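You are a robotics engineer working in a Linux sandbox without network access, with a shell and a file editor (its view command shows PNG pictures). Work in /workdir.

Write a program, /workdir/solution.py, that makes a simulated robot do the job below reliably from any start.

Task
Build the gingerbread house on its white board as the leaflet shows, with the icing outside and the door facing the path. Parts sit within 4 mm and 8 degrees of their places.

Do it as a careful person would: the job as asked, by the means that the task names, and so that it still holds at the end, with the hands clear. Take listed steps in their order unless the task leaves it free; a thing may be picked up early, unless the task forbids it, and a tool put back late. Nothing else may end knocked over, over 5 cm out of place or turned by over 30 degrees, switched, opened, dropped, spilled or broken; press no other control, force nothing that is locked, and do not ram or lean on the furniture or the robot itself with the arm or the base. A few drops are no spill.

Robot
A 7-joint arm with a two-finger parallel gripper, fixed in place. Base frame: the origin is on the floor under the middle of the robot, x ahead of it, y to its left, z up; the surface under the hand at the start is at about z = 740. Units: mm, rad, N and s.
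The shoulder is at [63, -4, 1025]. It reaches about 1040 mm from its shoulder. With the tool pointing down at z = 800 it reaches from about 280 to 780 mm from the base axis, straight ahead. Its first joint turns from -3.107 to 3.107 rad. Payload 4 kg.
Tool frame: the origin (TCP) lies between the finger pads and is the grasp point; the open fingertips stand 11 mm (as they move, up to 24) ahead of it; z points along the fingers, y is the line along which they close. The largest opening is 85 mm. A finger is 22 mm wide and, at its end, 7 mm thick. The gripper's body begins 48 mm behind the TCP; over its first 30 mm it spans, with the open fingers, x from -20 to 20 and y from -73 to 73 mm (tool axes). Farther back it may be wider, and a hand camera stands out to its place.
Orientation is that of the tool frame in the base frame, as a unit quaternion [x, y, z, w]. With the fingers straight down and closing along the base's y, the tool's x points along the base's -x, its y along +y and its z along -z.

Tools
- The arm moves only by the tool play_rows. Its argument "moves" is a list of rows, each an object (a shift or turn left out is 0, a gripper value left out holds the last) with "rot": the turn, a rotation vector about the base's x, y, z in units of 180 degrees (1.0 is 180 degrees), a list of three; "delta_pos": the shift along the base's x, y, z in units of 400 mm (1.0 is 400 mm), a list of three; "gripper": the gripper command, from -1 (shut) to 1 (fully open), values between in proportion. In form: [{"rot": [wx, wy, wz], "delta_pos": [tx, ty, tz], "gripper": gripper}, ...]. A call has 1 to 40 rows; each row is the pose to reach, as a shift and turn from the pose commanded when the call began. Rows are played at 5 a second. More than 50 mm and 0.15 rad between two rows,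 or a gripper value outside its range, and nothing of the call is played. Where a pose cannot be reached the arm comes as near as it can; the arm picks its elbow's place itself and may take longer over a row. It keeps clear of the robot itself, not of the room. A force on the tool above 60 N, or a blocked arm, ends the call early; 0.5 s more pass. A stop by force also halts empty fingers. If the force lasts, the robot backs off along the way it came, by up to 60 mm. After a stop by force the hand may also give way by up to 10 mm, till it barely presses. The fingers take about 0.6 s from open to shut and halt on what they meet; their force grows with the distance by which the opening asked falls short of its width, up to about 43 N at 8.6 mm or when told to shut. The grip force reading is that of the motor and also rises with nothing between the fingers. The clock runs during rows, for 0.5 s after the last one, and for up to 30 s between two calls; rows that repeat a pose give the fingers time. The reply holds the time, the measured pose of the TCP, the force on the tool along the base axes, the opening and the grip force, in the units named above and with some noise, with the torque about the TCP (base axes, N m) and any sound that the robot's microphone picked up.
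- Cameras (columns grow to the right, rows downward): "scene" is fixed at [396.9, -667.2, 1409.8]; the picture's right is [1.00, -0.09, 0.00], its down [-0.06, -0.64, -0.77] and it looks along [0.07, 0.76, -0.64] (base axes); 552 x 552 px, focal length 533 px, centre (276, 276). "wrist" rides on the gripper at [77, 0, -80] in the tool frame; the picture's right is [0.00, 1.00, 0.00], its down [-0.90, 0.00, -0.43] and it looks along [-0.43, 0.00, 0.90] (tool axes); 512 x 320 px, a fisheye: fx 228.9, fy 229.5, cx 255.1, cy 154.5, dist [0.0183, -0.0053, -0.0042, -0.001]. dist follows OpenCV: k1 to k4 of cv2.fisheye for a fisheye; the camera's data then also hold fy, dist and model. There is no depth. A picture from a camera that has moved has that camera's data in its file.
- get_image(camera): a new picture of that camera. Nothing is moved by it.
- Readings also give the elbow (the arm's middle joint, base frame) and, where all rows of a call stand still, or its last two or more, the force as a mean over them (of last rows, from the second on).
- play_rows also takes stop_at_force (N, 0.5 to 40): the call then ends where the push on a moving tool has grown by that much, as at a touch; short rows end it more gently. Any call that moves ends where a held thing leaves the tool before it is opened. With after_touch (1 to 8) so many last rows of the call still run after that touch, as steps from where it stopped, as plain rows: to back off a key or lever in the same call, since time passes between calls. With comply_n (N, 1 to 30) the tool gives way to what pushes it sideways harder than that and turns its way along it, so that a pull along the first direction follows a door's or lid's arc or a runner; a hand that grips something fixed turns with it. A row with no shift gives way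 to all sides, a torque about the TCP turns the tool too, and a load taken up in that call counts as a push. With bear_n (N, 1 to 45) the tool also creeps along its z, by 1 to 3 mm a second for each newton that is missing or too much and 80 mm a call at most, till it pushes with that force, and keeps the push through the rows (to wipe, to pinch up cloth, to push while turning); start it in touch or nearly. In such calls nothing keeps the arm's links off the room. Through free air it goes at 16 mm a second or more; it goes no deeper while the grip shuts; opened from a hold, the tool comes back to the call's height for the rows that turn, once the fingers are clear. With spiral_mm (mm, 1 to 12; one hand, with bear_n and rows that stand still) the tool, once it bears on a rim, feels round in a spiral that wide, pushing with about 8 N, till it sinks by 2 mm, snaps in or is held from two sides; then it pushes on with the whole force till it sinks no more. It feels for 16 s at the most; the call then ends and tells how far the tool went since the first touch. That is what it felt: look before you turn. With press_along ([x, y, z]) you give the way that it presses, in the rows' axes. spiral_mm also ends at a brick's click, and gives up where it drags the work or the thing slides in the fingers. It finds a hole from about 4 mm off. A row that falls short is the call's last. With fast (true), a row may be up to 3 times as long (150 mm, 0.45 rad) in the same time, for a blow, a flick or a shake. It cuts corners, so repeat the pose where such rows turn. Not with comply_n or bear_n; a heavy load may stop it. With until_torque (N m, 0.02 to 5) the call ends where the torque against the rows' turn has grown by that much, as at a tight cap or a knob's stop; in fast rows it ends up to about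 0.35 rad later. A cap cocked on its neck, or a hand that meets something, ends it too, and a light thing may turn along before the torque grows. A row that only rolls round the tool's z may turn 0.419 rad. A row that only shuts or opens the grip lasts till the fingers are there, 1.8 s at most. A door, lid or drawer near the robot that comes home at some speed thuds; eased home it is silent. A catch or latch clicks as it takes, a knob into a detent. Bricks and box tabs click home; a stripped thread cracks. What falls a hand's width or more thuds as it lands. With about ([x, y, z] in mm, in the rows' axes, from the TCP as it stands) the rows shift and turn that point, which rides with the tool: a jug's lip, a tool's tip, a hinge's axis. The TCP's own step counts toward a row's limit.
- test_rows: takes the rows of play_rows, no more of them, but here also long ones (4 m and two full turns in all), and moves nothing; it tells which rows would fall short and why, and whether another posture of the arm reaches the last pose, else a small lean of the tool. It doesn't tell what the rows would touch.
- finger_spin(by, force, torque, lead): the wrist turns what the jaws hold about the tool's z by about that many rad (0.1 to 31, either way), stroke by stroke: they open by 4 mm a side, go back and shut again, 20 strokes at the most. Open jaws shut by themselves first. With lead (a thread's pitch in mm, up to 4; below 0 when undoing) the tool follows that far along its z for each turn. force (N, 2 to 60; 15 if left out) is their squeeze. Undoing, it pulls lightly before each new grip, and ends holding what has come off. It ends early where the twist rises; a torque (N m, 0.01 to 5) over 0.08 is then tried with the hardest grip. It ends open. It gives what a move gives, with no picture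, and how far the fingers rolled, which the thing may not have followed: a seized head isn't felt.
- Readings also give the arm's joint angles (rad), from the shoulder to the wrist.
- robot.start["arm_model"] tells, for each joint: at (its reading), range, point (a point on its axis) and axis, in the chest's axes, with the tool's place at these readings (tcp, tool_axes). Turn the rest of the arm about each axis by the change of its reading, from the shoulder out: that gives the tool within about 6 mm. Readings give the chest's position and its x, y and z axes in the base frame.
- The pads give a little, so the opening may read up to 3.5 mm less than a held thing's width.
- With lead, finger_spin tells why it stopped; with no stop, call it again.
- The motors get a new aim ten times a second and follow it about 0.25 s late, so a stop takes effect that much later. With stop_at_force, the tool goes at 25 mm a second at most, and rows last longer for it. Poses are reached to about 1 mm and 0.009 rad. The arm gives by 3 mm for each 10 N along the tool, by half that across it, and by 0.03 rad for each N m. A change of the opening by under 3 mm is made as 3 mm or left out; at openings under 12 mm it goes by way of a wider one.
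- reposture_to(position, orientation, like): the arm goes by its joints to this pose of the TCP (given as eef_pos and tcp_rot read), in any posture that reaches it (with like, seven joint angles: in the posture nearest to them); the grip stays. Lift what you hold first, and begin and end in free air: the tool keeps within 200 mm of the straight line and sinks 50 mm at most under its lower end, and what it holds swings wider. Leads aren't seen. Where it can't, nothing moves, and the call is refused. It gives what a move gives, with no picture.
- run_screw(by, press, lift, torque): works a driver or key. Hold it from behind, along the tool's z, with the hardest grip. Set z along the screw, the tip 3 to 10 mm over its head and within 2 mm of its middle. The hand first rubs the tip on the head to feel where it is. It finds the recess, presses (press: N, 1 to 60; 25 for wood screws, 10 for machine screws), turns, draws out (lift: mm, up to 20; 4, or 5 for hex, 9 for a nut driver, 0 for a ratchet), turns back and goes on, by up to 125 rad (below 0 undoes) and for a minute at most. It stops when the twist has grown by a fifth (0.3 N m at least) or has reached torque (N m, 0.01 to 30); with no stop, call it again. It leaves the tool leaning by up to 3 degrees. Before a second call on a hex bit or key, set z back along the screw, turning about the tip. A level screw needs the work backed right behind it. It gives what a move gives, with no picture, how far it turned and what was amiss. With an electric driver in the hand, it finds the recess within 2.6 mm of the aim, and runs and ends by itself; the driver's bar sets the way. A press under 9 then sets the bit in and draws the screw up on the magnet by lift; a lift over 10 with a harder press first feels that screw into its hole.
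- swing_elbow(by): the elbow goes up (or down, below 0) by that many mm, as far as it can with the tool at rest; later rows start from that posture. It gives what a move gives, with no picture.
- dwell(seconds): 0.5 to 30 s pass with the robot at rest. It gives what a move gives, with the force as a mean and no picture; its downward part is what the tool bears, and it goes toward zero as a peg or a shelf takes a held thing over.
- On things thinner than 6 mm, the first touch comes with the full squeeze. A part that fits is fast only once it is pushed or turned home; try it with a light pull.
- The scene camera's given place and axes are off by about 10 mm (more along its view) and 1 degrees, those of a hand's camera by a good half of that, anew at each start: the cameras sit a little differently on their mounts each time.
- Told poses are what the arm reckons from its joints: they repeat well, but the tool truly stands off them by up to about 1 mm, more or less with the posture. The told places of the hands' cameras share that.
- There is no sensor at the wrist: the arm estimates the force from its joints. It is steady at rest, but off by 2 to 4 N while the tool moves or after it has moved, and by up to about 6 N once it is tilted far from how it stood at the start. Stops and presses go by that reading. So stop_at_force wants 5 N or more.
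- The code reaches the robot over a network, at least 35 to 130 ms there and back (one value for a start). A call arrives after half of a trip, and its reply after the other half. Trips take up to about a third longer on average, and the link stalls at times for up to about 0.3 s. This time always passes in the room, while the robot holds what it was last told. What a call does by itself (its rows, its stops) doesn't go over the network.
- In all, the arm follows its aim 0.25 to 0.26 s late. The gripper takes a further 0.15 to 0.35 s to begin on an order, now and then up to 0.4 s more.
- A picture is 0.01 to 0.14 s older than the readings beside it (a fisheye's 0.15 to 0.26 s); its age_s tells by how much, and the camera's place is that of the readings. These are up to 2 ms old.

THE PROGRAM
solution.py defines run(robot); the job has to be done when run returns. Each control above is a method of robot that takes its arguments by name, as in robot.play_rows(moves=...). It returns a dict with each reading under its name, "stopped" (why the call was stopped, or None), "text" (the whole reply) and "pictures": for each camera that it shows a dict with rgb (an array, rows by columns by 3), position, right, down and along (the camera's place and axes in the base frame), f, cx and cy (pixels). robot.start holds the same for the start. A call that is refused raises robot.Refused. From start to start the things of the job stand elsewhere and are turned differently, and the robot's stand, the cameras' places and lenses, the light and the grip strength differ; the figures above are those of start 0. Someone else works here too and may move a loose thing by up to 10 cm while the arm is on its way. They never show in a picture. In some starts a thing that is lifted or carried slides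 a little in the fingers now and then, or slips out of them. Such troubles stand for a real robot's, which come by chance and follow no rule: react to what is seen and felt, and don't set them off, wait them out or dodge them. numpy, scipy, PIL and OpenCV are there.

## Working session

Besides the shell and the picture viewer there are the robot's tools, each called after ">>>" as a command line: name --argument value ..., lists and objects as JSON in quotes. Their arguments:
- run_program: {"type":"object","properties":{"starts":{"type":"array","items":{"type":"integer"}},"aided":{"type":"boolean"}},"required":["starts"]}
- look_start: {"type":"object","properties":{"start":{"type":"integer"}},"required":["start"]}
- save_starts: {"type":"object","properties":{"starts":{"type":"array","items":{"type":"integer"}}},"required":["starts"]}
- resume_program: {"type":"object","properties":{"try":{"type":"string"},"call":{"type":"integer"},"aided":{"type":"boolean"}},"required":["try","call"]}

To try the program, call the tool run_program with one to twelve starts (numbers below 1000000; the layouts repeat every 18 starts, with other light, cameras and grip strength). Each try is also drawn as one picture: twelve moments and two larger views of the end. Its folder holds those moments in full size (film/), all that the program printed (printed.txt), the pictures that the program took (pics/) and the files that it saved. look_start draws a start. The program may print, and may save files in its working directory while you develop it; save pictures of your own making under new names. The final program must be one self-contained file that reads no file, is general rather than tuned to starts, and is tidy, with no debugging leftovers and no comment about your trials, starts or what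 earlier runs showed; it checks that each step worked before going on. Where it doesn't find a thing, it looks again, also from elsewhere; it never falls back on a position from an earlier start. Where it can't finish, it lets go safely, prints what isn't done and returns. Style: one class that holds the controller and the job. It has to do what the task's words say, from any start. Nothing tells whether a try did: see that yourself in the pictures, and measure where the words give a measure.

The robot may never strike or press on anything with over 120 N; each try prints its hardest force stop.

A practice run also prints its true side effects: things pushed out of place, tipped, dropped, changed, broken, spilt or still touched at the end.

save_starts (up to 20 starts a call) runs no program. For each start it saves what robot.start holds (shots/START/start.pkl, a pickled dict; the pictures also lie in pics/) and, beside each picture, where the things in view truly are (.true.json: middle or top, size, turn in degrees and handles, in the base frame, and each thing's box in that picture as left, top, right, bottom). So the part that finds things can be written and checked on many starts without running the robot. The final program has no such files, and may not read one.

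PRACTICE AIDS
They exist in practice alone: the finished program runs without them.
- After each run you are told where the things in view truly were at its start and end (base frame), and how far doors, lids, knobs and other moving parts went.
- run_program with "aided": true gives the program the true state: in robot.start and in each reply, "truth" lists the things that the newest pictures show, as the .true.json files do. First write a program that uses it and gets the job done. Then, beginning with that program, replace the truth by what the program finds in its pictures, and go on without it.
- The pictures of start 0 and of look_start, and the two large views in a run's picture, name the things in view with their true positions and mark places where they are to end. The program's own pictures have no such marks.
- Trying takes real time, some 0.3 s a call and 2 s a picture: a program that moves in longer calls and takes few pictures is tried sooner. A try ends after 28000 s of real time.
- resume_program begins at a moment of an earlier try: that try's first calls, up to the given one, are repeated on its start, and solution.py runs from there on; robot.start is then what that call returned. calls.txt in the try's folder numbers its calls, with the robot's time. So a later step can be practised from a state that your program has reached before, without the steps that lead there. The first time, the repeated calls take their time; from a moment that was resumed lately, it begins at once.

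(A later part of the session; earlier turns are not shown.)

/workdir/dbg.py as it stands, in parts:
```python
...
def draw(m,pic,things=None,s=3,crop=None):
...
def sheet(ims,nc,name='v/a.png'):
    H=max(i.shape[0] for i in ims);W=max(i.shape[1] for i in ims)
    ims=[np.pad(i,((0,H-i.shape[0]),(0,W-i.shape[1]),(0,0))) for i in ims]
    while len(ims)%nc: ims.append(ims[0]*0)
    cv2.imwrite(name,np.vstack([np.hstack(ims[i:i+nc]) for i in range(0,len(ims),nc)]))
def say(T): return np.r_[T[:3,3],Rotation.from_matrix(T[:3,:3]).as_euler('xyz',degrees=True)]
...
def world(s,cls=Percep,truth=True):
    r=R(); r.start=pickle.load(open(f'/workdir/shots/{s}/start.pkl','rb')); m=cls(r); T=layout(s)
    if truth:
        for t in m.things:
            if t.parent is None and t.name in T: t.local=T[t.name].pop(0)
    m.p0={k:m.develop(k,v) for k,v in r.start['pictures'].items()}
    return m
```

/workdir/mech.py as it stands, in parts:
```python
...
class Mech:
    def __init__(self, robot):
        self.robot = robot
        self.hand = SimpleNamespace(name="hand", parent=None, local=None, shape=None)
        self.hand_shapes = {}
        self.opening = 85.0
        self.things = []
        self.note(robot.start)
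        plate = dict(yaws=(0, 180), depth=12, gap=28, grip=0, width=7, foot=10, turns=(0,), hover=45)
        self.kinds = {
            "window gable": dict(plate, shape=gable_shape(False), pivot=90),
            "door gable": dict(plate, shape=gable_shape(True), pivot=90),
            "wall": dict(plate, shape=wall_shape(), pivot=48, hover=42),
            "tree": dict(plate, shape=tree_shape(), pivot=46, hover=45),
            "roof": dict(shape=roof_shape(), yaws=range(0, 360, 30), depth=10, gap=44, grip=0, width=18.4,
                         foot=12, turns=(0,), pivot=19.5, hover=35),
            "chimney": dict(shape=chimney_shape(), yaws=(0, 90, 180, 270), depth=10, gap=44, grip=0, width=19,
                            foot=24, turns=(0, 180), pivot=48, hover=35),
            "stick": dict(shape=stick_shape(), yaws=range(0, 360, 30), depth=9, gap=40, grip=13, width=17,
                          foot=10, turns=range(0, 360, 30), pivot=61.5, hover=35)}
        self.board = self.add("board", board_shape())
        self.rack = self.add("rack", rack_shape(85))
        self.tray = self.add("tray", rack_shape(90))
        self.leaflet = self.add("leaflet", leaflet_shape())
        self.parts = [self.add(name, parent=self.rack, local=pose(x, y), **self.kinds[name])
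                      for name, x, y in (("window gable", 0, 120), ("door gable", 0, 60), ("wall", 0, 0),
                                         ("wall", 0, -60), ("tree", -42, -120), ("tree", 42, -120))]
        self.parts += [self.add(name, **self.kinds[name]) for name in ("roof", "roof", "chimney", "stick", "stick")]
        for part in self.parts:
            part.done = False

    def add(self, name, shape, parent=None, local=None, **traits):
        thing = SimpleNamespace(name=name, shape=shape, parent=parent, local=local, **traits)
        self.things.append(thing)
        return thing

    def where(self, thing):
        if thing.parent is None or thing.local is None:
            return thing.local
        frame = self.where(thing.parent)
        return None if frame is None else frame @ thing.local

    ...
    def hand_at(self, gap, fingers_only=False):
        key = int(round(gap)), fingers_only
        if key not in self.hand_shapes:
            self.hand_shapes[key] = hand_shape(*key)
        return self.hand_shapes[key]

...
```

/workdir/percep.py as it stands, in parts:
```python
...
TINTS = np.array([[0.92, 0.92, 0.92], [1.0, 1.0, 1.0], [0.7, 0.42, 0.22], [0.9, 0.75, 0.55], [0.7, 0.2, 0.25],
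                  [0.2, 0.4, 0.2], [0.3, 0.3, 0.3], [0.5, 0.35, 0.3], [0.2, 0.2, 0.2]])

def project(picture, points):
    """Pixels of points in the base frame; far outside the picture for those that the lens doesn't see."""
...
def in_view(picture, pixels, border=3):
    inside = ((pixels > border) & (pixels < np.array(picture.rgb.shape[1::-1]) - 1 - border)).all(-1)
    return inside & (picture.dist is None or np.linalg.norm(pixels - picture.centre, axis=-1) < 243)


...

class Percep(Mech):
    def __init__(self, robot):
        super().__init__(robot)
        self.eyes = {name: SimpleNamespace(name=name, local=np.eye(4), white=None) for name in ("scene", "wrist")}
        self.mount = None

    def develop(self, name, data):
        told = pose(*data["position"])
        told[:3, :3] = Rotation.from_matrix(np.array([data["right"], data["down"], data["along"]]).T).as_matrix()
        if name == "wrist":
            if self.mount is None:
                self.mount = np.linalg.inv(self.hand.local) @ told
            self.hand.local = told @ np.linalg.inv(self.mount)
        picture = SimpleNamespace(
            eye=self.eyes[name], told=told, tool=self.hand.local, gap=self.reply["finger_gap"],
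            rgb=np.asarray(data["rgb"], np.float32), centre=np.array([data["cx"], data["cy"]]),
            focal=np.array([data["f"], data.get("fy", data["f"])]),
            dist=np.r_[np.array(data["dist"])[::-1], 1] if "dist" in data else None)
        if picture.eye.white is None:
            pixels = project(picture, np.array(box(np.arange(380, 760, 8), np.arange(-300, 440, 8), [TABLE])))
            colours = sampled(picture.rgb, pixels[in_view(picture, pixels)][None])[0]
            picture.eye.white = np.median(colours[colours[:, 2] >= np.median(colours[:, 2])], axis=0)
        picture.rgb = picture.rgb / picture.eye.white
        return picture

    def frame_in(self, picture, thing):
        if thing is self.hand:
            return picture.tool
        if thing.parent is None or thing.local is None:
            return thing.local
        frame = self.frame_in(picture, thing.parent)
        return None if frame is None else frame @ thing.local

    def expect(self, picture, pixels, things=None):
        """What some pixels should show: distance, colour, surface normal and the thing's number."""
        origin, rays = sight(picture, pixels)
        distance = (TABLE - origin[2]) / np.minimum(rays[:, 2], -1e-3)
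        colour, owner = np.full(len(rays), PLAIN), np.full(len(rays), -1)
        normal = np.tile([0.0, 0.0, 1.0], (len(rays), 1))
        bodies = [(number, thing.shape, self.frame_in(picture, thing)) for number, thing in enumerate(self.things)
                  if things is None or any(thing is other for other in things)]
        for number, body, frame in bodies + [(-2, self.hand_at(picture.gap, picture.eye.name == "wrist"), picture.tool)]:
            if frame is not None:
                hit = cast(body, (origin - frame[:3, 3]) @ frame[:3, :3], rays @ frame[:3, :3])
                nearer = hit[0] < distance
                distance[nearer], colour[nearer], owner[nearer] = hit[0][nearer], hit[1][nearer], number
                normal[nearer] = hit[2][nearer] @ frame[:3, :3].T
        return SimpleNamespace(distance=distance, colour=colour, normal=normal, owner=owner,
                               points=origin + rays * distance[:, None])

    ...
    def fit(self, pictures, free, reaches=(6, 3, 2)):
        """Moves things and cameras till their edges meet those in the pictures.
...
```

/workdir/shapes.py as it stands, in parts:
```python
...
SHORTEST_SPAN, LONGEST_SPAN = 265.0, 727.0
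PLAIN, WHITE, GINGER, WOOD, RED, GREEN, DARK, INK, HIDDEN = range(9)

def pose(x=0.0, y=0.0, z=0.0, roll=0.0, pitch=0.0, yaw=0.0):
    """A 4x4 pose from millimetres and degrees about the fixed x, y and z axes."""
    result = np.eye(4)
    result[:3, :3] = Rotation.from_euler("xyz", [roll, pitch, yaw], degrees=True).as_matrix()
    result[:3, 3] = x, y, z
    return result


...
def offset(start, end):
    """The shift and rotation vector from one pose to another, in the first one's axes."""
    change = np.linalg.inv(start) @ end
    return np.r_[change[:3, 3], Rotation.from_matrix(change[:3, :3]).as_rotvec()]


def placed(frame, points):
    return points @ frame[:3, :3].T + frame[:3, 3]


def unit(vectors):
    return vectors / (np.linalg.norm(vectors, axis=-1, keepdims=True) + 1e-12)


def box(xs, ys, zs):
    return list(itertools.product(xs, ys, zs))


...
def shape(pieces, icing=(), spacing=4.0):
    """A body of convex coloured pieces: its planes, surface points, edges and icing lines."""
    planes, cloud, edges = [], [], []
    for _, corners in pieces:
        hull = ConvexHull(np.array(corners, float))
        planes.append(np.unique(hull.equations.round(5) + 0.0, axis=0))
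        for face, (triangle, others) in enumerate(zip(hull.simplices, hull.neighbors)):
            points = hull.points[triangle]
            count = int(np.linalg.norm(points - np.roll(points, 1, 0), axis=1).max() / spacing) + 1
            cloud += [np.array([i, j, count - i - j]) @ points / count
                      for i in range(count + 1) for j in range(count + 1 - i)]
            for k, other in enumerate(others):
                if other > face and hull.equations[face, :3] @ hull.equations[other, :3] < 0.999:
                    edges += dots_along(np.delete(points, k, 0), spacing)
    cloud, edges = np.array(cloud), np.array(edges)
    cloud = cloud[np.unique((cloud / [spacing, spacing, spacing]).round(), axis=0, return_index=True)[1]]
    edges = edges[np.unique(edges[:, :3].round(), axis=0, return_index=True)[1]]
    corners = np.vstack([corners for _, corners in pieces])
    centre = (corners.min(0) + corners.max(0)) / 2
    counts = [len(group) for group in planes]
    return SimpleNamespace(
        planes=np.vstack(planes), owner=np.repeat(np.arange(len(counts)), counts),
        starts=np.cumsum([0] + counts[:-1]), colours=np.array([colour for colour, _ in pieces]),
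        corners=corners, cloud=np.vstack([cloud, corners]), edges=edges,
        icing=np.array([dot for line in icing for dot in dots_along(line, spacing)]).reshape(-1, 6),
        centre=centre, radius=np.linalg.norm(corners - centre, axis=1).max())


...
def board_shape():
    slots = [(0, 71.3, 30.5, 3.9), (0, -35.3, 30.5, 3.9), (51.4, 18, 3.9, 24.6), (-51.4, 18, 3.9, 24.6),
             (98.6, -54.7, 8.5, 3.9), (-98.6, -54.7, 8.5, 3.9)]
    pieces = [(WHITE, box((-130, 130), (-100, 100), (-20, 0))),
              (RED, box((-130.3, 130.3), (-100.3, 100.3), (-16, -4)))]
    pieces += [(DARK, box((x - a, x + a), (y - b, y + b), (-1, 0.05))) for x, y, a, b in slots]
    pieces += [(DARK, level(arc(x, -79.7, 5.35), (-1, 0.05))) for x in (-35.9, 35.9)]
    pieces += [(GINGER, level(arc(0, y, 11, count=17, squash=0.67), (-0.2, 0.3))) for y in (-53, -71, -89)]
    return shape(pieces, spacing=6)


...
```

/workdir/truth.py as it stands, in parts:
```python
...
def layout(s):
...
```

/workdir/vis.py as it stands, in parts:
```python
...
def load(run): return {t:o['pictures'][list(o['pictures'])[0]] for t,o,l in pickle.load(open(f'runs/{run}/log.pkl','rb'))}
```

View /workdir/v/a.png

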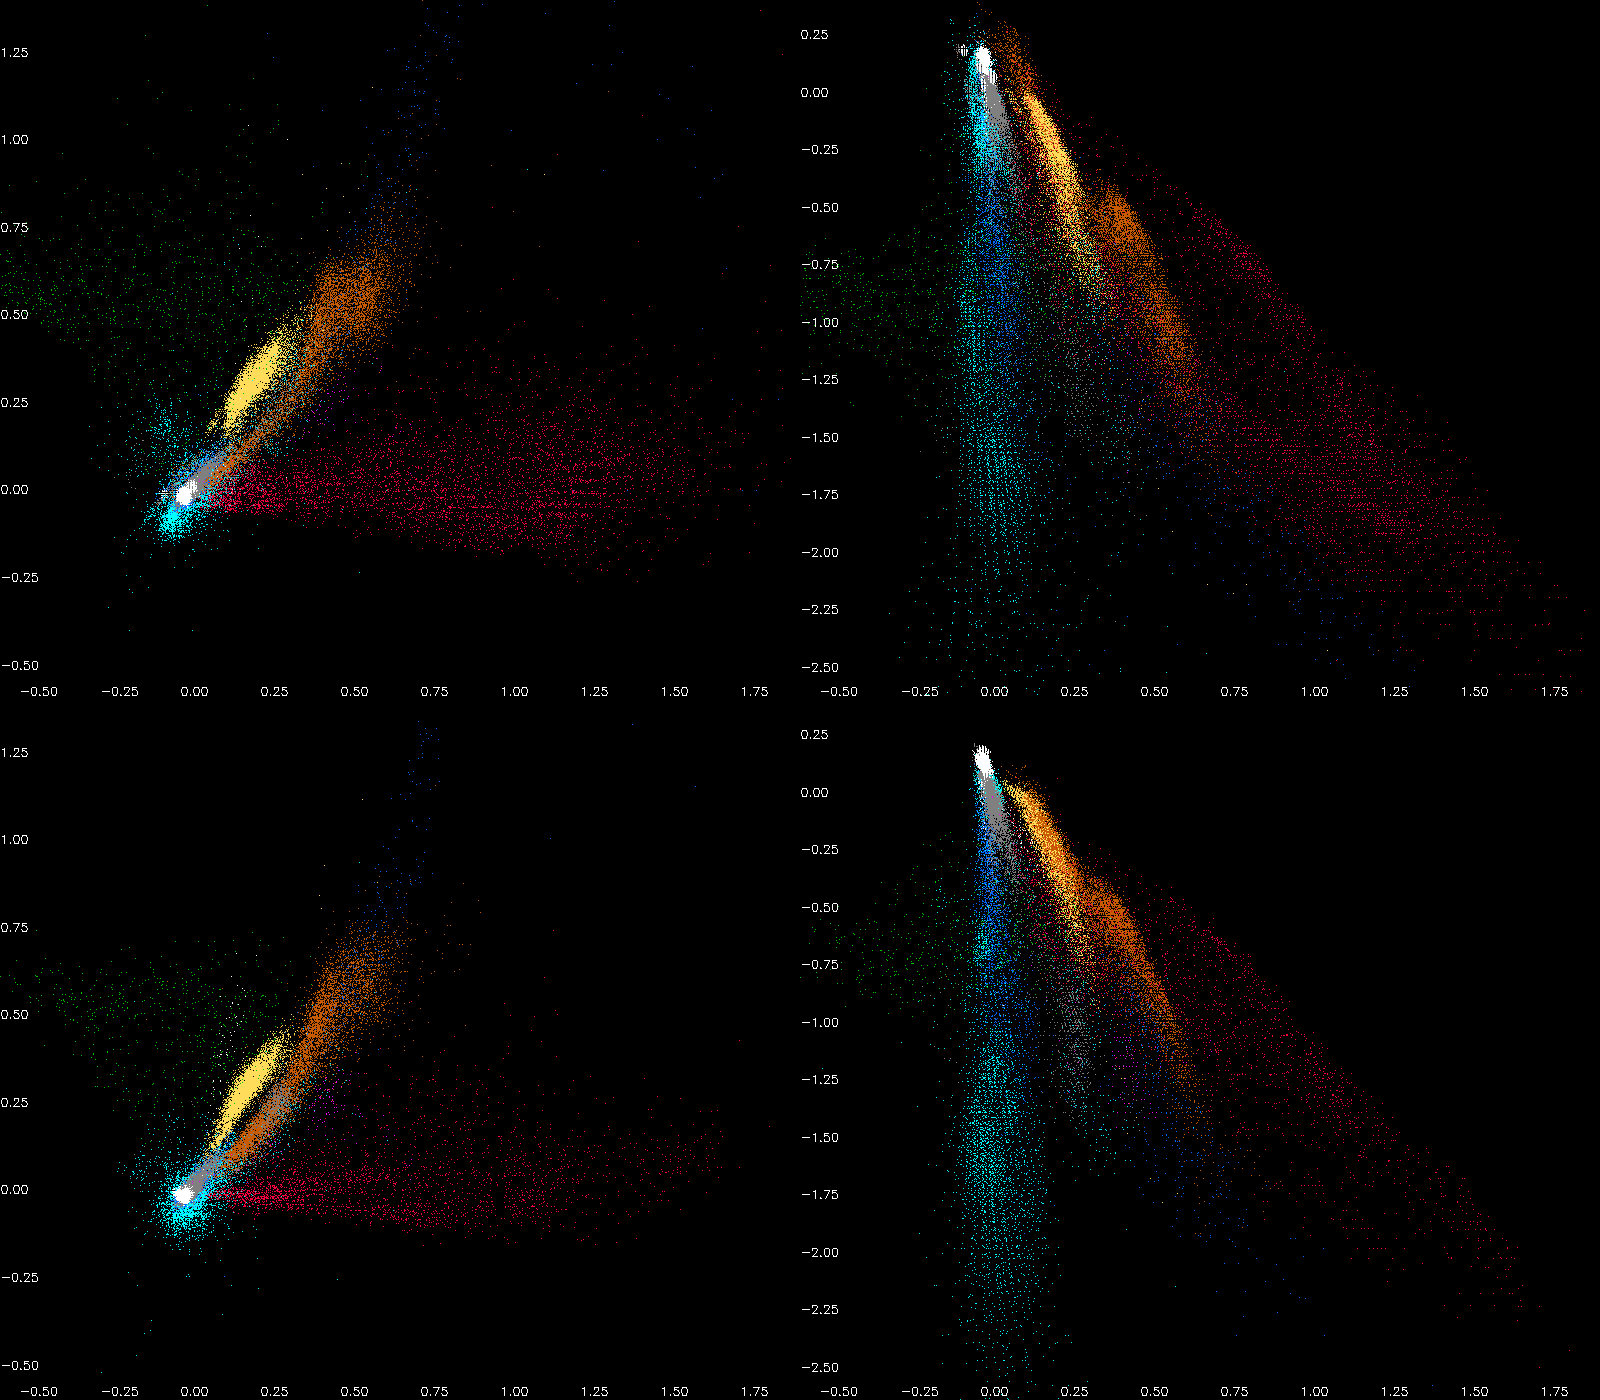

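```bash
cd /workdir; python - <<'E'
s=open('shapes.py').read()
s=s.replace('''    planes, cloud, edges = [], [], []
    for _, corners in pieces:''','''    planes, cloud, edges, skins = [], [], [], {}
    for colour, corners in pieces:''')
s=s.replace('''            cloud += [np.array([i, j, count - i - j]) @ points / count
                      for i in range(count + 1) for j in range(count + 1 - i)]
''','''            shares = np.array([(i, j, count - i - j) for i in range(count + 1) for j in range(count + 1 - i)])
            cloud += list(shares @ points / count)
            area = np.linalg.norm(np.cross(points[1] - points[0], points[2] - points[0]))
            skins.setdefault(colour, []).append((area, points))
''')
s=s.replace('''    counts = [len(group) for group in planes]
''','''    counts = [len(group) for group in planes]
    chance, probes = np.random.default_rng(0), []
    for areas, triangles in (map(np.array, zip(*skin)) for skin in skins.values()):
        chosen = triangles[chance.choice(len(areas), 70, p=areas / areas.sum())]
        probes.append(np.einsum("nk,nkj->nj", chance.dirichlet([1, 1, 1], 70), chosen))
    rim = edges[chance.choice(len(edges), 120), :3]
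    probes.append(rim + 8 * unit((rim - centre) / np.ptp(corners, axis=0)))
''')
s=s.replace("edges=edges,\n","edges=edges, probes=np.vstack(probes),\n")
open('shapes.py','w').write(s)
s=open('percep.py').read()
s=s.replace('''class Percep(Mech):''','''def ramp(values, low, high):
    return np.clip((values - low) / (high - low), 0, 1)


def likenesses(rgb):
    """For each pixel of a white-balanced picture, how much it looks like each of the colours."""
    red, green, blue = np.moveaxis(np.log(cv2.GaussianBlur(rgb, (0, 0), 0.7) + 0.03), 2, 0)
    hue, strength = np.degrees(np.arctan2(green - blue, red - green)), np.hypot(red - green, green - blue)
    maps = np.zeros(rgb.shape[:2] + (HIDDEN + 1,), np.float32)
    tinted, grey = ramp(strength, 0.1, 0.25), ramp(strength, 0.3, 0.15)
    woody = ramp(hue, 50, 55) * ramp(strength, 0.68, 0.55)
    maps[..., WOOD] = tinted * woody * ramp(hue, 80, 70)
    maps[..., GINGER] = tinted * (1 - woody) * ramp(hue, 20, 32) * ramp(hue, 70, 60)
    maps[..., RED] = ramp(strength, 0.15, 0.4) * ramp(np.abs(hue), 30, 18)
    maps[..., GREEN] = tinted * ramp(hue, 68, 85)
    maps[..., WHITE] = grey * (0.7 * ramp(green, -0.5, -0.15) + 0.3 * ramp(green, 0.04, 0.12))
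    maps[..., DARK] = ramp(green, -0.15, -0.6) * (0.5 + 0.5 * np.maximum(grey, ramp(green, -0.8, -1.3)))
    maps[..., INK] = ramp(green, -0.1, -0.5) * ramp(strength, 0.04, 0.15)
    return maps


class Percep(Mech):''')
s=s.replace('''        picture.rgb = picture.rgb / picture.eye.white
''','''        picture.rgb = picture.rgb / picture.eye.white
        picture.maps = likenesses(picture.rgb)
''')
s=s.replace('''        for number, body, frame in bodies + [(-2, self.hand_at(picture.gap, picture.eye.name == "wrist"), picture.tool)]:
''','''        if things is None:
            bodies.append((-2, self.hand_at(picture.gap, picture.eye.name == "wrist"), picture.tool))
        for number, body, frame in bodies:
''')
s+='''
    def probe(self, picture, thing, alone):
        """Points that should show the thing's colours, or lie just beside it, with their colours and weights."""
        family = self.family(thing)
        points = np.vstack([placed(self.frame_in(picture, kin), kin.shape.probes[::1 if kin is thing else 3])
                            for kin in family])
        pixels = project(picture, points)
        seen = self.expect(picture, pixels, family if alone else None)
        own = np.isin(seen.owner, [kin.number for kin in family])
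        beside = ~own & (seen.colour != thing.colour) & (thing.colour != WHITE or thing is self.board)
        keep = (own | beside) & (seen.colour != HIDDEN) & (alone | in_view(picture, pixels))
        points, colours = np.where(own[:, None], seen.points, points)[keep], np.where(own, seen.colour, PLAIN)[keep]
        weights = np.bincount(colours, minlength=1)[colours] ** -0.5
        return points, colours, weights / (weights.sum() + 1e-9)

    def colour_maps(self, picture, thing):
        maps = picture.maps.copy()
        maps[..., PLAIN] = 1 - maps[..., thing.colour]
        return maps

    def likeness(self, picture, thing):
        """How well the picture's colours bear out where the thing is thought to be, from 0 to 1."""
        points, colours, weights = self.probe(picture, thing, False)
        if (colours != PLAIN).sum() < 12:
            return 0.0
        column, row = project(picture, points).round().astype(int).T
        return self.colour_maps(picture, thing)[row, column, colours] @ weights

    def candidates(self, picture, thing, rest, centre, span, yaws, count):
        """The poses at which the thing best fits the colours that no other thing accounts for."""
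        before, thing.local = thing.local, None
        maps = self.colour_maps(picture, thing)
        grid = np.stack(np.meshgrid(np.arange(0, maps.shape[1], 2.0), np.arange(0, maps.shape[0], 2.0)), -1)
        known = self.expect(picture, grid.reshape(-1, 2)).colour.reshape(grid.shape[:2]).repeat(2, 0).repeat(2, 1)
        for colour in (GINGER, RED, INK):
            taken = np.isin(known, (GINGER, RED, INK)) if colour != RED else known == RED
            maps[cv2.dilate(taken.astype(np.uint8), np.ones((3, 3))) > 0, colour] *= 0.3
        maps[known == HIDDEN] = 0.35
        maps[~in_view(picture, grid, 0).repeat(2, 0).repeat(2, 1)] = 0.35
        cell = np.clip(thing.shape.radius / 25, 2.5, 5)
        inner = (np.array(span) / cell).astype(int)
        border = int((thing.shape.radius + np.linalg.norm(thing.shape.centre) + 20) / cell)
        xs, ys = (centre[k] + cell * np.arange(-inner[k] - border, inner[k] + border + 1) for k in (0, 1))
        pixels, layers, found = {}, {}, []
        for yaw in yaws:
            thing.local = pose(centre[0], centre[1], yaw=yaw) @ rest
            score = np.zeros(2 * inner + 1, np.float32)
            for point, colour, weight in zip(*self.probe(picture, thing, True)):
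                storey = round((point[2] - rest[2, 3]) / (2 * cell))
                if storey not in pixels:
                    plane = np.stack(np.broadcast_arrays(xs[:, None], ys, rest[2, 3] + storey * 2 * cell), -1)
                    pixels[storey] = project(picture, plane).astype(np.float32)
                if (storey, colour) not in layers:
                    layers[storey, colour] = cv2.GaussianBlur(cv2.remap(
                        maps[..., colour], pixels[storey], None, cv2.INTER_LINEAR, borderValue=0.35), (0, 0), 0.6)
                i, j = np.clip(((point[:2] - centre[:2]) / cell).round().astype(int) + border, 0, 2 * border)
                score += np.float32(weight) * layers[storey, colour][i:i + score.shape[0], j:j + score.shape[1]]
            for _ in range(count):
                i, j = np.unravel_index(score.argmax(), score.shape)
                found.append((score[i, j], pose(xs[i + border], ys[j + border], yaw=yaw) @ rest))
                score[max(i - 5, 0):i + 6, max(j - 5, 0):j + 6] = 0
        thing.local, best = before, []
        for _, frame in sorted(found, key=lambda entry: -entry[0]):
            changes = (offset(frame, other) for other in best)
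            if len(best) < count and all(np.linalg.norm(c[:3]) > 12 or np.linalg.norm(c[3:]) > 0.4 for c in changes):
                best.append(frame)
        return best

    def search(self, picture, thing, centre, span, turn=180, heading=0.0):
        """Looks for a loose thing in a picture, and moves it to the best place; returns how sure that is."""
        step = min(np.degrees(9 / thing.shape.radius), 15)
        yaws = [0] if thing.name == "stick" else heading + np.arange(-turn, turn, step)
        trials = []
        for frame in self.candidates(picture, thing, pose(z=thing.height), centre, span, yaws, 4):
            thing.local = frame
            count, share = self.fit([picture], [(thing, thing.spread)], (6, 3, 2))[0]
            trials.append((self.likeness(picture, thing), share, count, thing.local))
        self.trials = trials
        best = max(trials, key=lambda trial: trial[0] + trial[1] / 2)
        thing.local = best[3]
        return best
'''
open('percep.py','w').write(s)
s=open('mech.py').read()
s=s.replace("thing = SimpleNamespace(name=name, shape=shape, parent=parent, local=local, **traits)","""thing = SimpleNamespace(name=name, number=len(self.things), shape=shape, parent=parent, local=local, **traits)
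        thing.colour = {'board': WHITE, 'leaflet': WHITE, 'rack': WOOD, 'tray': WOOD, 'stick': RED}.get(name, GINGER)
        thing.height = {'board': 760, 'leaflet': 740, 'rack': 756, 'tray': 756, 'stick': 746, 'roof': 756, 'chimney': 740}.get(name)
        thing.spread = [8, 8, 1, .2, .2, 5] if name != 'roof' else [8, 8, 2, 3, 3, 5]""")
open('mech.py','w').write(s)
E
cat > t6.py <<'E'
from dbg import *
import time,sys
ST,EY=pickle.load(open('cols.pkl','rb'))
ims=[];LF={}
for s in map(int,sys.argv[1:]) if len(sys.argv)>1 else range(18):
    m=world(s,truth=False); T=layout(s); p=m.p0['scene']; m.eyes['scene'].local=EY[s,'scene']
    out=[];t0=time.time()
    for t in [m.board,m.rack,m.tray]+[m.parts[i] for i in (6,7)]+[m.leaflet]+[m.parts[i] for i in (9,10,8)]:
        if t is m.leaflet: r=m.search(p,t,(800,100),(200,350),60,-90)
        else: r=m.search(p,t,(620,50),(330,550),90 if t.name in('tray','chimney') else 180)
        if t.name in T:
            e=min((offset(x,t.local) for x in T[t.name]),key=lambda e:np.linalg.norm(e[:3])); a=np.degrees(abs(e[5]))
            if t.name in('tray','chimney'): a=min(a,180-a)
            if t.name=='stick': a=0
            e=f'{np.linalg.norm(e[:3]):.0f}mm/{a:.0f}'
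        else: e=str(say(t.local)[[0,1,5]].round())
        sec=max([x[0]+x[1]/2 for x in m.trials if np.linalg.norm(offset(x[3],t.local)*[1,1,1,30,30,30])>8],default=0)
        out.append(f'{t.name[:5]} {e} {r[0]:.2f},{r[1]:.2f}[{r[0]+r[1]/2-sec:.2f}]')
    LF[s]=m.leaflet.local
    print(s,' | '.join(out),round(time.time()-t0,1),flush=True)
    ims.append(draw(m,p,s=1))
sheet(ims,6)
if len(LF)==18: pickle.dump(LF,open('leaf.pkl','wb'))
E
OMP_NUM_THREADS=1 python t6.py
```

```text
0 board 0mm/0 0.72,0.96[0.52] | rack 4mm/179 0.75,0.64[0.14] | tray 587mm/9 0.87,0.82[0.04] | roof 0mm/0 0.91,0.91[0.01] | roof 1mm/0 0.89,0.94[0.24] | leafl [ 595.  100. -146.] 0.78,0.31[0.00] | stick 0mm/0 0.87,0.72[0.02] | stick 1mm/0 0.87,0.67[0.31] | chimn 0mm/1 0.92,0.93[0.04] 7.3
1 board 1mm/0 0.72,1.00[0.52] | rack 0mm/0 0.72,0.85[0.25] | tray 1mm/0 0.77,0.76[0.04] | roof 1mm/0 0.87,0.93[0.02] | roof 1mm/0 0.85,0.93[0.20] | leafl [797. 208. -85.] 0.69,0.59[0.10] | stick 1mm/0 0.79,0.88[0.05] | stick 1mm/0 0.80,0.75[0.27] | chimn 1mm/1 0.95,0.94[0.51] 7.7
2 board 2mm/0 0.70,0.91[0.50] | rack 3mm/0 0.79,0.89[0.24] | tray 614mm/12 0.93,0.81[0.24] | roof 0mm/0 0.89,0.93[0.01] | roof 3mm/0 0.90,0.89[0.26] | leafl [769. 132. -92.] 0.74,0.53[0.20] | stick 0mm/0 0.86,0.68[0.05] | stick 1mm/0 0.85,0.61[0.31] | chimn 1mm/2 0.94,0.89[0.36] 6.9
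3 board 1mm/0 0.76,0.99[0.52] | rack 1mm/0 0.73,0.87[0.26] | tray 567mm/13 0.83,0.67[0.24] | roof 1mm/0 0.90,0.92[0.26] | roof 486mm/121 0.61,0.16[0.01] | leafl [865. -22. -76.] 0.71,0.60[0.04] | stick 1mm/0 0.74,0.69[0.18] | stick 251mm/0 0.67,0.46[0.02] | chimn 0mm/1 0.86,0.87[0.01] 7.3
4 board 407mm/44 0.67,0.19[0.04] | rack 2mm/0 0.76,0.86[0.22] | tray 1mm/1 0.84,0.51[0.04] | roof 0mm/0 0.87,0.92[0.05] | roof 1mm/0 0.86,0.84[0.22] | leafl [781. 157. -94.] 0.71,0.47[0.04] | stick 1mm/0 0.84,0.84[0.05] | stick 1mm/0 0.85,0.72[0.46] | chimn 0mm/1 0.86,0.94[0.00] 6.5
5 board 479mm/25 0.63,0.12[0.01] | rack 743mm/81 0.78,0.14[0.01] | tray 580mm/12 0.74,0.57[0.14] | roof 0mm/0 0.84,0.92[0.02] | roof 0mm/0 0.80,0.95[0.26] | leafl [847. 230. -93.] 0.64,0.54[0.06] | stick 1mm/0 0.76,0.59[0.13] | stick 5mm/0 0.69,0.47[0.01] | chimn 1mm/4 0.95,0.88[0.32] 7.5
6 board 3mm/0 0.70,0.93[0.52] | rack 1mm/0 0.74,0.90[0.28] | tray 1mm/0 0.68,0.83[0.01] | roof 1mm/0 0.82,0.92[0.01] | roof 2mm/0 0.81,0.92[0.27] | leafl [764. 149. -74.] 0.69,0.56[0.21] | stick 2mm/0 0.78,0.59[0.03] | stick 0mm/0 0.79,0.51[0.10] | chimn 1mm/3 0.93,0.87[0.23] 7.0
7 board 403mm/23 0.59,0.13[0.03] | rack 594mm/82 0.79,0.18[0.03] | tray 469mm/4 0.73,0.47[0.02] | roof 1mm/0 0.72,0.95[0.01] | roof 1mm/1 0.72,0.94[0.23] | leafl [816. 244. -93.] 0.65,0.49[0.02] | stick 1mm/0 0.71,0.50[0.14] | stick 448mm/0 0.58,0.50[0.00] | chimn 1mm/3 0.91,0.94[0.13] 7.4
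8 board 572mm/80 0.59,0.14[0.00] | rack 760mm/101 0.77,0.19[0.02] | tray 603mm/19 0.70,0.62[0.12] | roof 2mm/0 0.79,0.97[0.05] | roof 0mm/0 0.75,0.94[0.38] | leafl [862.  57. -84.] 0.68,0.51[0.02] | stick 300mm/0 0.99,0.33[0.01] | stick 299mm/0 0.81,1.00[0.30] | chimn 1mm/0 0.95,0.96[0.51] 7.6
9 board 387mm/176 0.64,0.14[0.01] | rack 3mm/177 0.72,0.51[0.16] | tray 488mm/3 0.82,0.81[0.19] | roof 1mm/0 0.87,0.93[0.01] | roof 2mm/0 0.87,0.92[0.28] | leafl [868.  95. -91.] 0.74,0.53[0.02] | stick 1mm/0 0.87,0.89[0.17] | stick 0mm/0 0.84,0.61[0.27] | chimn 1mm/1 0.96,0.93[0.28] 7.1
10 board 2mm/0 0.70,0.99[0.51] | rack 0mm/0 0.77,0.83[0.18] | tray 0mm/0 0.67,0.85[0.01] | roof 3mm/0 0.80,0.92[0.01] | roof 2mm/0 0.80,0.90[0.21] | leafl 1mm/1 0.68,0.58[0.18] | stick 2mm/0 0.75,0.64[0.07] | stick 1mm/0 0.76,0.48[0.00] | chimn 1mm/3 0.90,0.89[0.04] 7.3
11 board 599mm/56 0.56,0.15[0.01] | rack 0mm/0 0.73,0.81[0.22] | tray 614mm/12 0.86,0.61[0.33] | roof 1mm/0 0.83,0.94[0.03] | roof 1mm/1 0.80,0.94[0.26] | leafl 1mm/1 0.68,0.52[0.15] | stick 293mm/0 0.65,0.39[0.03] | stick 275mm/0 0.64,0.36[0.02] | chimn 293mm/42 0.75,0.37[0.07] 7.0
12 board 0mm/1 0.74,0.95[0.49] | rack 485mm/83 0.73,0.23[0.02] | tray 555mm/3 0.73,0.57[0.14] | roof 1mm/0 0.79,0.95[0.03] | roof 1mm/0 0.76,0.93[0.21] | leafl [690. 118. -41.] 0.71,0.35[0.02] | stick 2mm/0 0.72,0.44[0.06] | stick 3mm/0 0.69,0.35[0.01] | chimn 1mm/3 0.85,0.85[0.18] 6.5
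13 board 0mm/1 0.79,0.96[0.58] | rack 0mm/0 0.78,0.91[0.21] | tray 1mm/1 0.74,0.94[0.08] | roof 0mm/0 0.91,0.92[0.04] | roof 1mm/1 0.86,0.94[0.29] | leafl [758. 112. -91.] 0.67,0.60[0.25] | stick 3mm/0 0.81,0.70[0.09] | stick 2mm/0 0.77,0.59[0.18] | chimn 1mm/2 0.95,0.96[1.43] 6.6
14 board 2mm/0 0.75,0.99[0.60] | rack 1mm/0 0.79,0.90[0.22] | tray 606mm/0 0.86,0.63[0.09] | roof 1mm/0 0.89,0.95[0.03] | roof 2mm/1 0.89,0.91[0.31] | leafl 3mm/0 0.74,0.52[0.20] | stick 1mm/0 0.85,0.76[0.09] | stick 0mm/0 0.82,0.66[0.41] | chimn 0mm/2 0.94,0.93[0.29] 6.6
15 board 432mm/165 0.63,0.10[0.02] | rack 316mm/91 0.73,0.16[0.02] | tray 525mm/26 0.82,0.81[0.19] | roof 1mm/0 0.89,0.93[0.05] | roof 1mm/0 0.88,0.83[0.24] | leafl [859.  70. -92.] 0.75,0.47[0.25] | stick 1mm/0 0.83,0.64[0.02] | stick 1mm/0 0.84,0.59[0.42] | chimn 0mm/1 0.93,0.94[0.02] 6.7
16 board 345mm/179 0.61,0.13[0.01] | rack 652mm/73 0.78,0.10[0.00] | tray 589mm/1 0.77,0.63[0.13] | roof 588mm/90 0.71,0.24[0.04] | roof 2mm/0 0.76,0.86[0.13] | leafl [866.  41. -93.] 0.71,0.44[0.00] | stick 311mm/0 0.98,0.26[0.10] | stick 312mm/0 0.99,0.33[0.15] | chimn 0mm/0 0.92,0.96[1.39] 7.2
17 board 560mm/80 0.61,0.13[0.02] | rack 1mm/0 0.77,0.78[0.18] | tray 558mm/2 0.71,0.65[0.04] | roof 1mm/0 0.75,0.88[0.09] | roof 5mm/1 0.68,0.83[0.26] | leafl [859. 116. -87.] 0.68,0.49[0.23] | stick 1mm/0 0.74,0.47[0.09] | stick 322mm/0 0.67,0.44[0.01] | chimn 0mm/4 0.94,0.87[0.32] 6.8
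```

```bash
cd /workdir; python - <<'E'
s=open('shapes.py').read()
s=s.replace("PLAIN, WHITE, GINGER, WOOD, RED, GREEN, DARK, INK, HIDDEN = range(9)","PLAIN, WHITE, GINGER, WOOD, RED, GREEN, DARK, INK, BRIGHT, HIDDEN = range(10)")
s=s.replace("(WHITE, box((-130, 130)","(BRIGHT, box((-130, 130)")
open('shapes.py','w').write(s)
s=open('percep.py').read()
s=s.replace('''[0.5, 0.35, 0.3], [0.2, 0.2, 0.2]])''','''[0.5, 0.35, 0.3], [1.12, 1.15, 1.17], [0.2, 0.2, 0.2]])''')
s=s.replace("maps[..., WHITE] = grey * (0.7 * ramp(green, -0.5, -0.15) + 0.3 * ramp(green, 0.04, 0.12))","maps[..., WHITE] = grey * ramp(green, -0.6, -0.2)\n    maps[..., BRIGHT] = grey * ramp(green, 0.02, 0.14)")
s=s.replace("(thing.colour != WHITE or thing is self.board)","(thing.colour != WHITE)")
s=s.replace('''        for colour in (GINGER, RED, INK):
            taken = np.isin(known, (GINGER, RED, INK)) if colour != RED else known == RED
''','''        for colour in (GINGER, RED, INK, WOOD, BRIGHT):
            taken = np.isin(known, (GINGER, RED, INK, WOOD)) if colour == INK else known == colour
''')
s=s.replace("span, yaws, 4):","span, yaws, 8):")
s=s.replace("trial[0] + trial[1] / 2","trial[0] + trial[1]")
open('percep.py','w').write(s)
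s=open('mech.py').read()
s=s.replace("{'board': WHITE,","{'board': BRIGHT,")
s=s.replace('''("roof", "roof", "chimney", "stick", "stick")]
''','''("roof", "roof", "chimney")]
        self.parts += [self.add("stick", parent=self.tray, local=pose(x, 125, -10), **self.kinds["stick"]) for x in (-60, 60)]
''')
open('mech.py','w').write(s)
s=open('t6.py').read()
s=s.replace("[m.board,m.rack,m.tray]+[m.parts[i] for i in (6,7)]+[m.leaflet]+[m.parts[i] for i in (9,10,8)]","[m.board,m.parts[6],m.parts[7],m.rack,m.tray,m.leaflet,m.parts[8]]")
s=s.replace("90 if t.name in('tray','chimney')","90 if t.name in('chimney',)").replace("x[1]/2","x[1]").replace("r[1]/2","r[1]").replace("if t.name in('tray','chimney'): a","if t.name in('chimney',): a")
open('t6.py','w').write(s)
E
OMP_NUM_THREADS=1 python t6.py
```

```text
0 board 0mm/0 0.76,0.96[0.62] | roof 1mm/0 0.89,0.94[0.00] | roof 0mm/0 0.91,0.91[0.45] | rack 4mm/179 0.75,0.64[0.12] | tray 3mm/0 0.92,0.78[0.53] | leafl [ 703.  104. -145.] 0.95,0.34[0.04] | chimn 1mm/1 0.94,0.93[0.04] 9.6
1 board 1mm/0 0.72,1.00[0.93] | roof 1mm/0 0.87,0.93[0.01] | roof 1mm/0 0.85,0.94[0.41] | rack 0mm/0 0.75,0.85[0.46] | tray 0mm/0 0.89,0.86[0.65] | leafl [797. 208. -85.] 0.79,0.59[0.17] | chimn 1mm/1 0.97,0.94[0.82] 9.4
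2 board 2mm/0 0.78,0.91[0.63] | roof 0mm/0 0.89,0.93[0.03] | roof 3mm/0 0.90,0.89[0.44] | rack 3mm/0 0.81,0.89[0.46] | tray 0mm/0 0.95,0.71[0.32] | leafl [769. 132. -92.] 0.81,0.53[0.06] | chimn 1mm/2 0.95,0.89[0.56] 9.0
3 board 1mm/0 0.81,0.99[1.00] | roof 1mm/0 0.90,0.92[0.43] | roof 572mm/17 0.69,0.38[0.07] | rack 346mm/84 0.64,0.11[0.01] | tray 0mm/0 0.84,0.87[0.62] | leafl [865. -22. -76.] 0.79,0.60[0.09] | chimn 1mm/1 0.89,0.89[0.03] 9.5
4 board 1mm/0 0.73,0.98[0.90] | roof 0mm/0 0.87,0.92[0.07] | roof 2mm/0 0.86,0.86[0.41] | rack 2mm/0 0.79,0.86[0.42] | tray 2mm/1 0.87,0.65[0.37] | leafl [781. 157. -94.] 0.80,0.47[0.09] | chimn 0mm/1 0.89,0.94[0.00] 8.5
5 board 3mm/0 0.81,0.99[1.04] | roof 0mm/0 0.84,0.93[0.02] | roof 0mm/0 0.80,0.95[0.43] | rack 746mm/76 0.72,0.22[0.06] | tray 1mm/0 0.89,0.70[0.46] | leafl [847. 230. -93.] 0.74,0.54[0.13] | chimn 1mm/4 0.98,0.88[0.55] 9.2
6 board 3mm/0 0.77,0.93[0.96] | roof 1mm/0 0.83,0.93[0.01] | roof 1mm/0 0.81,0.94[0.44] | rack 1mm/0 0.76,0.90[0.50] | tray 1mm/0 0.85,0.73[0.55] | leafl [764. 149. -74.] 0.77,0.56[0.29] | chimn 1mm/3 0.96,0.87[0.42] 8.7
7 board 454mm/20 0.58,0.16[0.01] | roof 1mm/0 0.73,0.95[0.02] | roof 1mm/1 0.72,0.94[0.39] | rack 630mm/83 0.80,0.16[0.01] | tray 1mm/0 0.76,0.71[0.66] | leafl [813. 233. -92.] 0.80,0.52[0.04] | chimn 1mm/0 0.95,0.96[0.21] 8.9
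8 board 1mm/0 0.76,0.99[0.98] | roof 2mm/0 0.79,0.97[0.06] | roof 0mm/0 0.75,0.94[0.43] | rack 787mm/101 0.73,0.20[0.03] | tray 0mm/0 0.83,0.73[0.50] | leafl [862.  57. -84.] 0.80,0.51[0.02] | chimn 1mm/0 0.98,0.96[0.75] 8.4
9 board 1mm/0 0.79,0.99[1.01] | roof 1mm/0 0.87,0.93[0.01] | roof 2mm/0 0.87,0.93[0.47] | rack 3mm/177 0.72,0.51[0.33] | tray 3mm/1 0.91,0.71[0.44] | leafl [868.  95. -91.] 0.79,0.53[0.04] | chimn 1mm/1 0.97,0.93[0.47] 8.3
10 board 2mm/0 0.76,0.99[0.95] | roof 3mm/0 0.80,0.94[0.02] | roof 2mm/0 0.81,0.91[0.41] | rack 0mm/0 0.78,0.83[0.36] | tray 1mm/0 0.85,0.70[0.45] | leafl 1mm/1 0.80,0.59[0.02] | chimn 1mm/5 0.93,0.88[0.04] 8.6
11 board 1mm/0 0.75,1.00[1.00] | roof 1mm/0 0.83,0.94[0.02] | roof 1mm/1 0.80,0.96[0.43] | rack 0mm/0 0.74,0.81[0.39] | tray 1mm/0 0.93,0.94[0.74] | leafl 1mm/1 0.80,0.52[0.24] | chimn 236mm/50 0.00,0.00[0.00] 8.9
12 board 400mm/144 0.57,0.18[0.02] | roof 1mm/0 0.79,0.95[0.04] | roof 1mm/0 0.76,0.93[0.36] | rack 484mm/84 0.79,0.28[0.02] | tray 1mm/0 0.76,0.70[0.40] | leafl [690. 116. -41.] 0.96,0.34[0.03] | chimn 0mm/3 0.95,0.86[0.34] 8.9
13 board 0mm/1 0.79,0.96[0.92] | roof 1mm/0 0.91,0.92[0.02] | roof 2mm/1 0.85,0.95[0.44] | rack 0mm/0 0.79,0.91[0.39] | tray 1mm/0 0.90,0.77[0.43] | leafl [759. 112. -91.] 0.79,0.59[0.04] | chimn 1mm/2 0.98,0.95[0.82] 8.0
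14 board 2mm/0 0.82,0.99[1.07] | roof 1mm/0 0.89,0.95[0.05] | roof 2mm/1 0.89,0.91[0.50] | rack 1mm/0 0.80,0.90[0.40] | tray 3mm/0 0.89,0.67[0.30] | leafl 3mm/0 0.85,0.52[0.29] | chimn 0mm/1 0.96,0.93[0.43] 7.7
15 board 2mm/0 0.73,0.97[0.92] | roof 1mm/0 0.89,0.93[0.10] | roof 1mm/0 0.88,0.84[0.40] | rack 310mm/68 0.73,0.21[0.05] | tray 1mm/1 0.92,0.63[0.44] | leafl [860.  70. -92.] 0.84,0.49[0.36] | chimn 0mm/1 0.94,0.94[0.49] 7.6
16 board 1mm/0 0.73,0.88[0.89] | roof 590mm/94 0.65,0.26[0.00] | roof 2mm/0 0.76,0.86[0.20] | rack 638mm/80 0.74,0.18[0.01] | tray 0mm/0 0.85,0.64[0.24] | leafl [858.  35. -89.] 0.81,0.50[0.02] | chimn 0mm/0 0.94,0.96[0.76] 8.1
17 board 2mm/0 0.71,0.99[0.95] | roof 1mm/0 0.75,0.88[0.34] | roof 5mm/1 0.68,0.83[0.42] | rack 1mm/0 0.81,0.78[0.35] | tray 2mm/0 0.82,0.54[0.10] | leafl [859. 116. -87.] 0.74,0.49[0.12] | chimn 0mm/4 0.97,0.87[0.54] 7.9
```

```bash
cd /workdir; cat > t7.py <<'E'
from dbg import *
import sys
ims=[]
for s in (7,12,16,3):
    m=world(s); p=m.p0['scene']
    a=np.clip(p.rgb[...,::-1]*200,0,255).astype(np.uint8)
    M=p.maps
    b=(np.clip(np.dstack([M[...,BRIGHT],M[...,WOOD],M[...,GINGER]]),0,1)*255).astype(np.uint8)
    c=(np.clip(np.dstack([M[...,DARK],M[...,GREEN],M[...,RED]]),0,1)*255).astype(np.uint8)
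    ims+= [a,b,c]
sheet([ims[3*j+i] for i in range(3) for j in range(4)],4)
E
python t7.py
```

```text
(no output)
```

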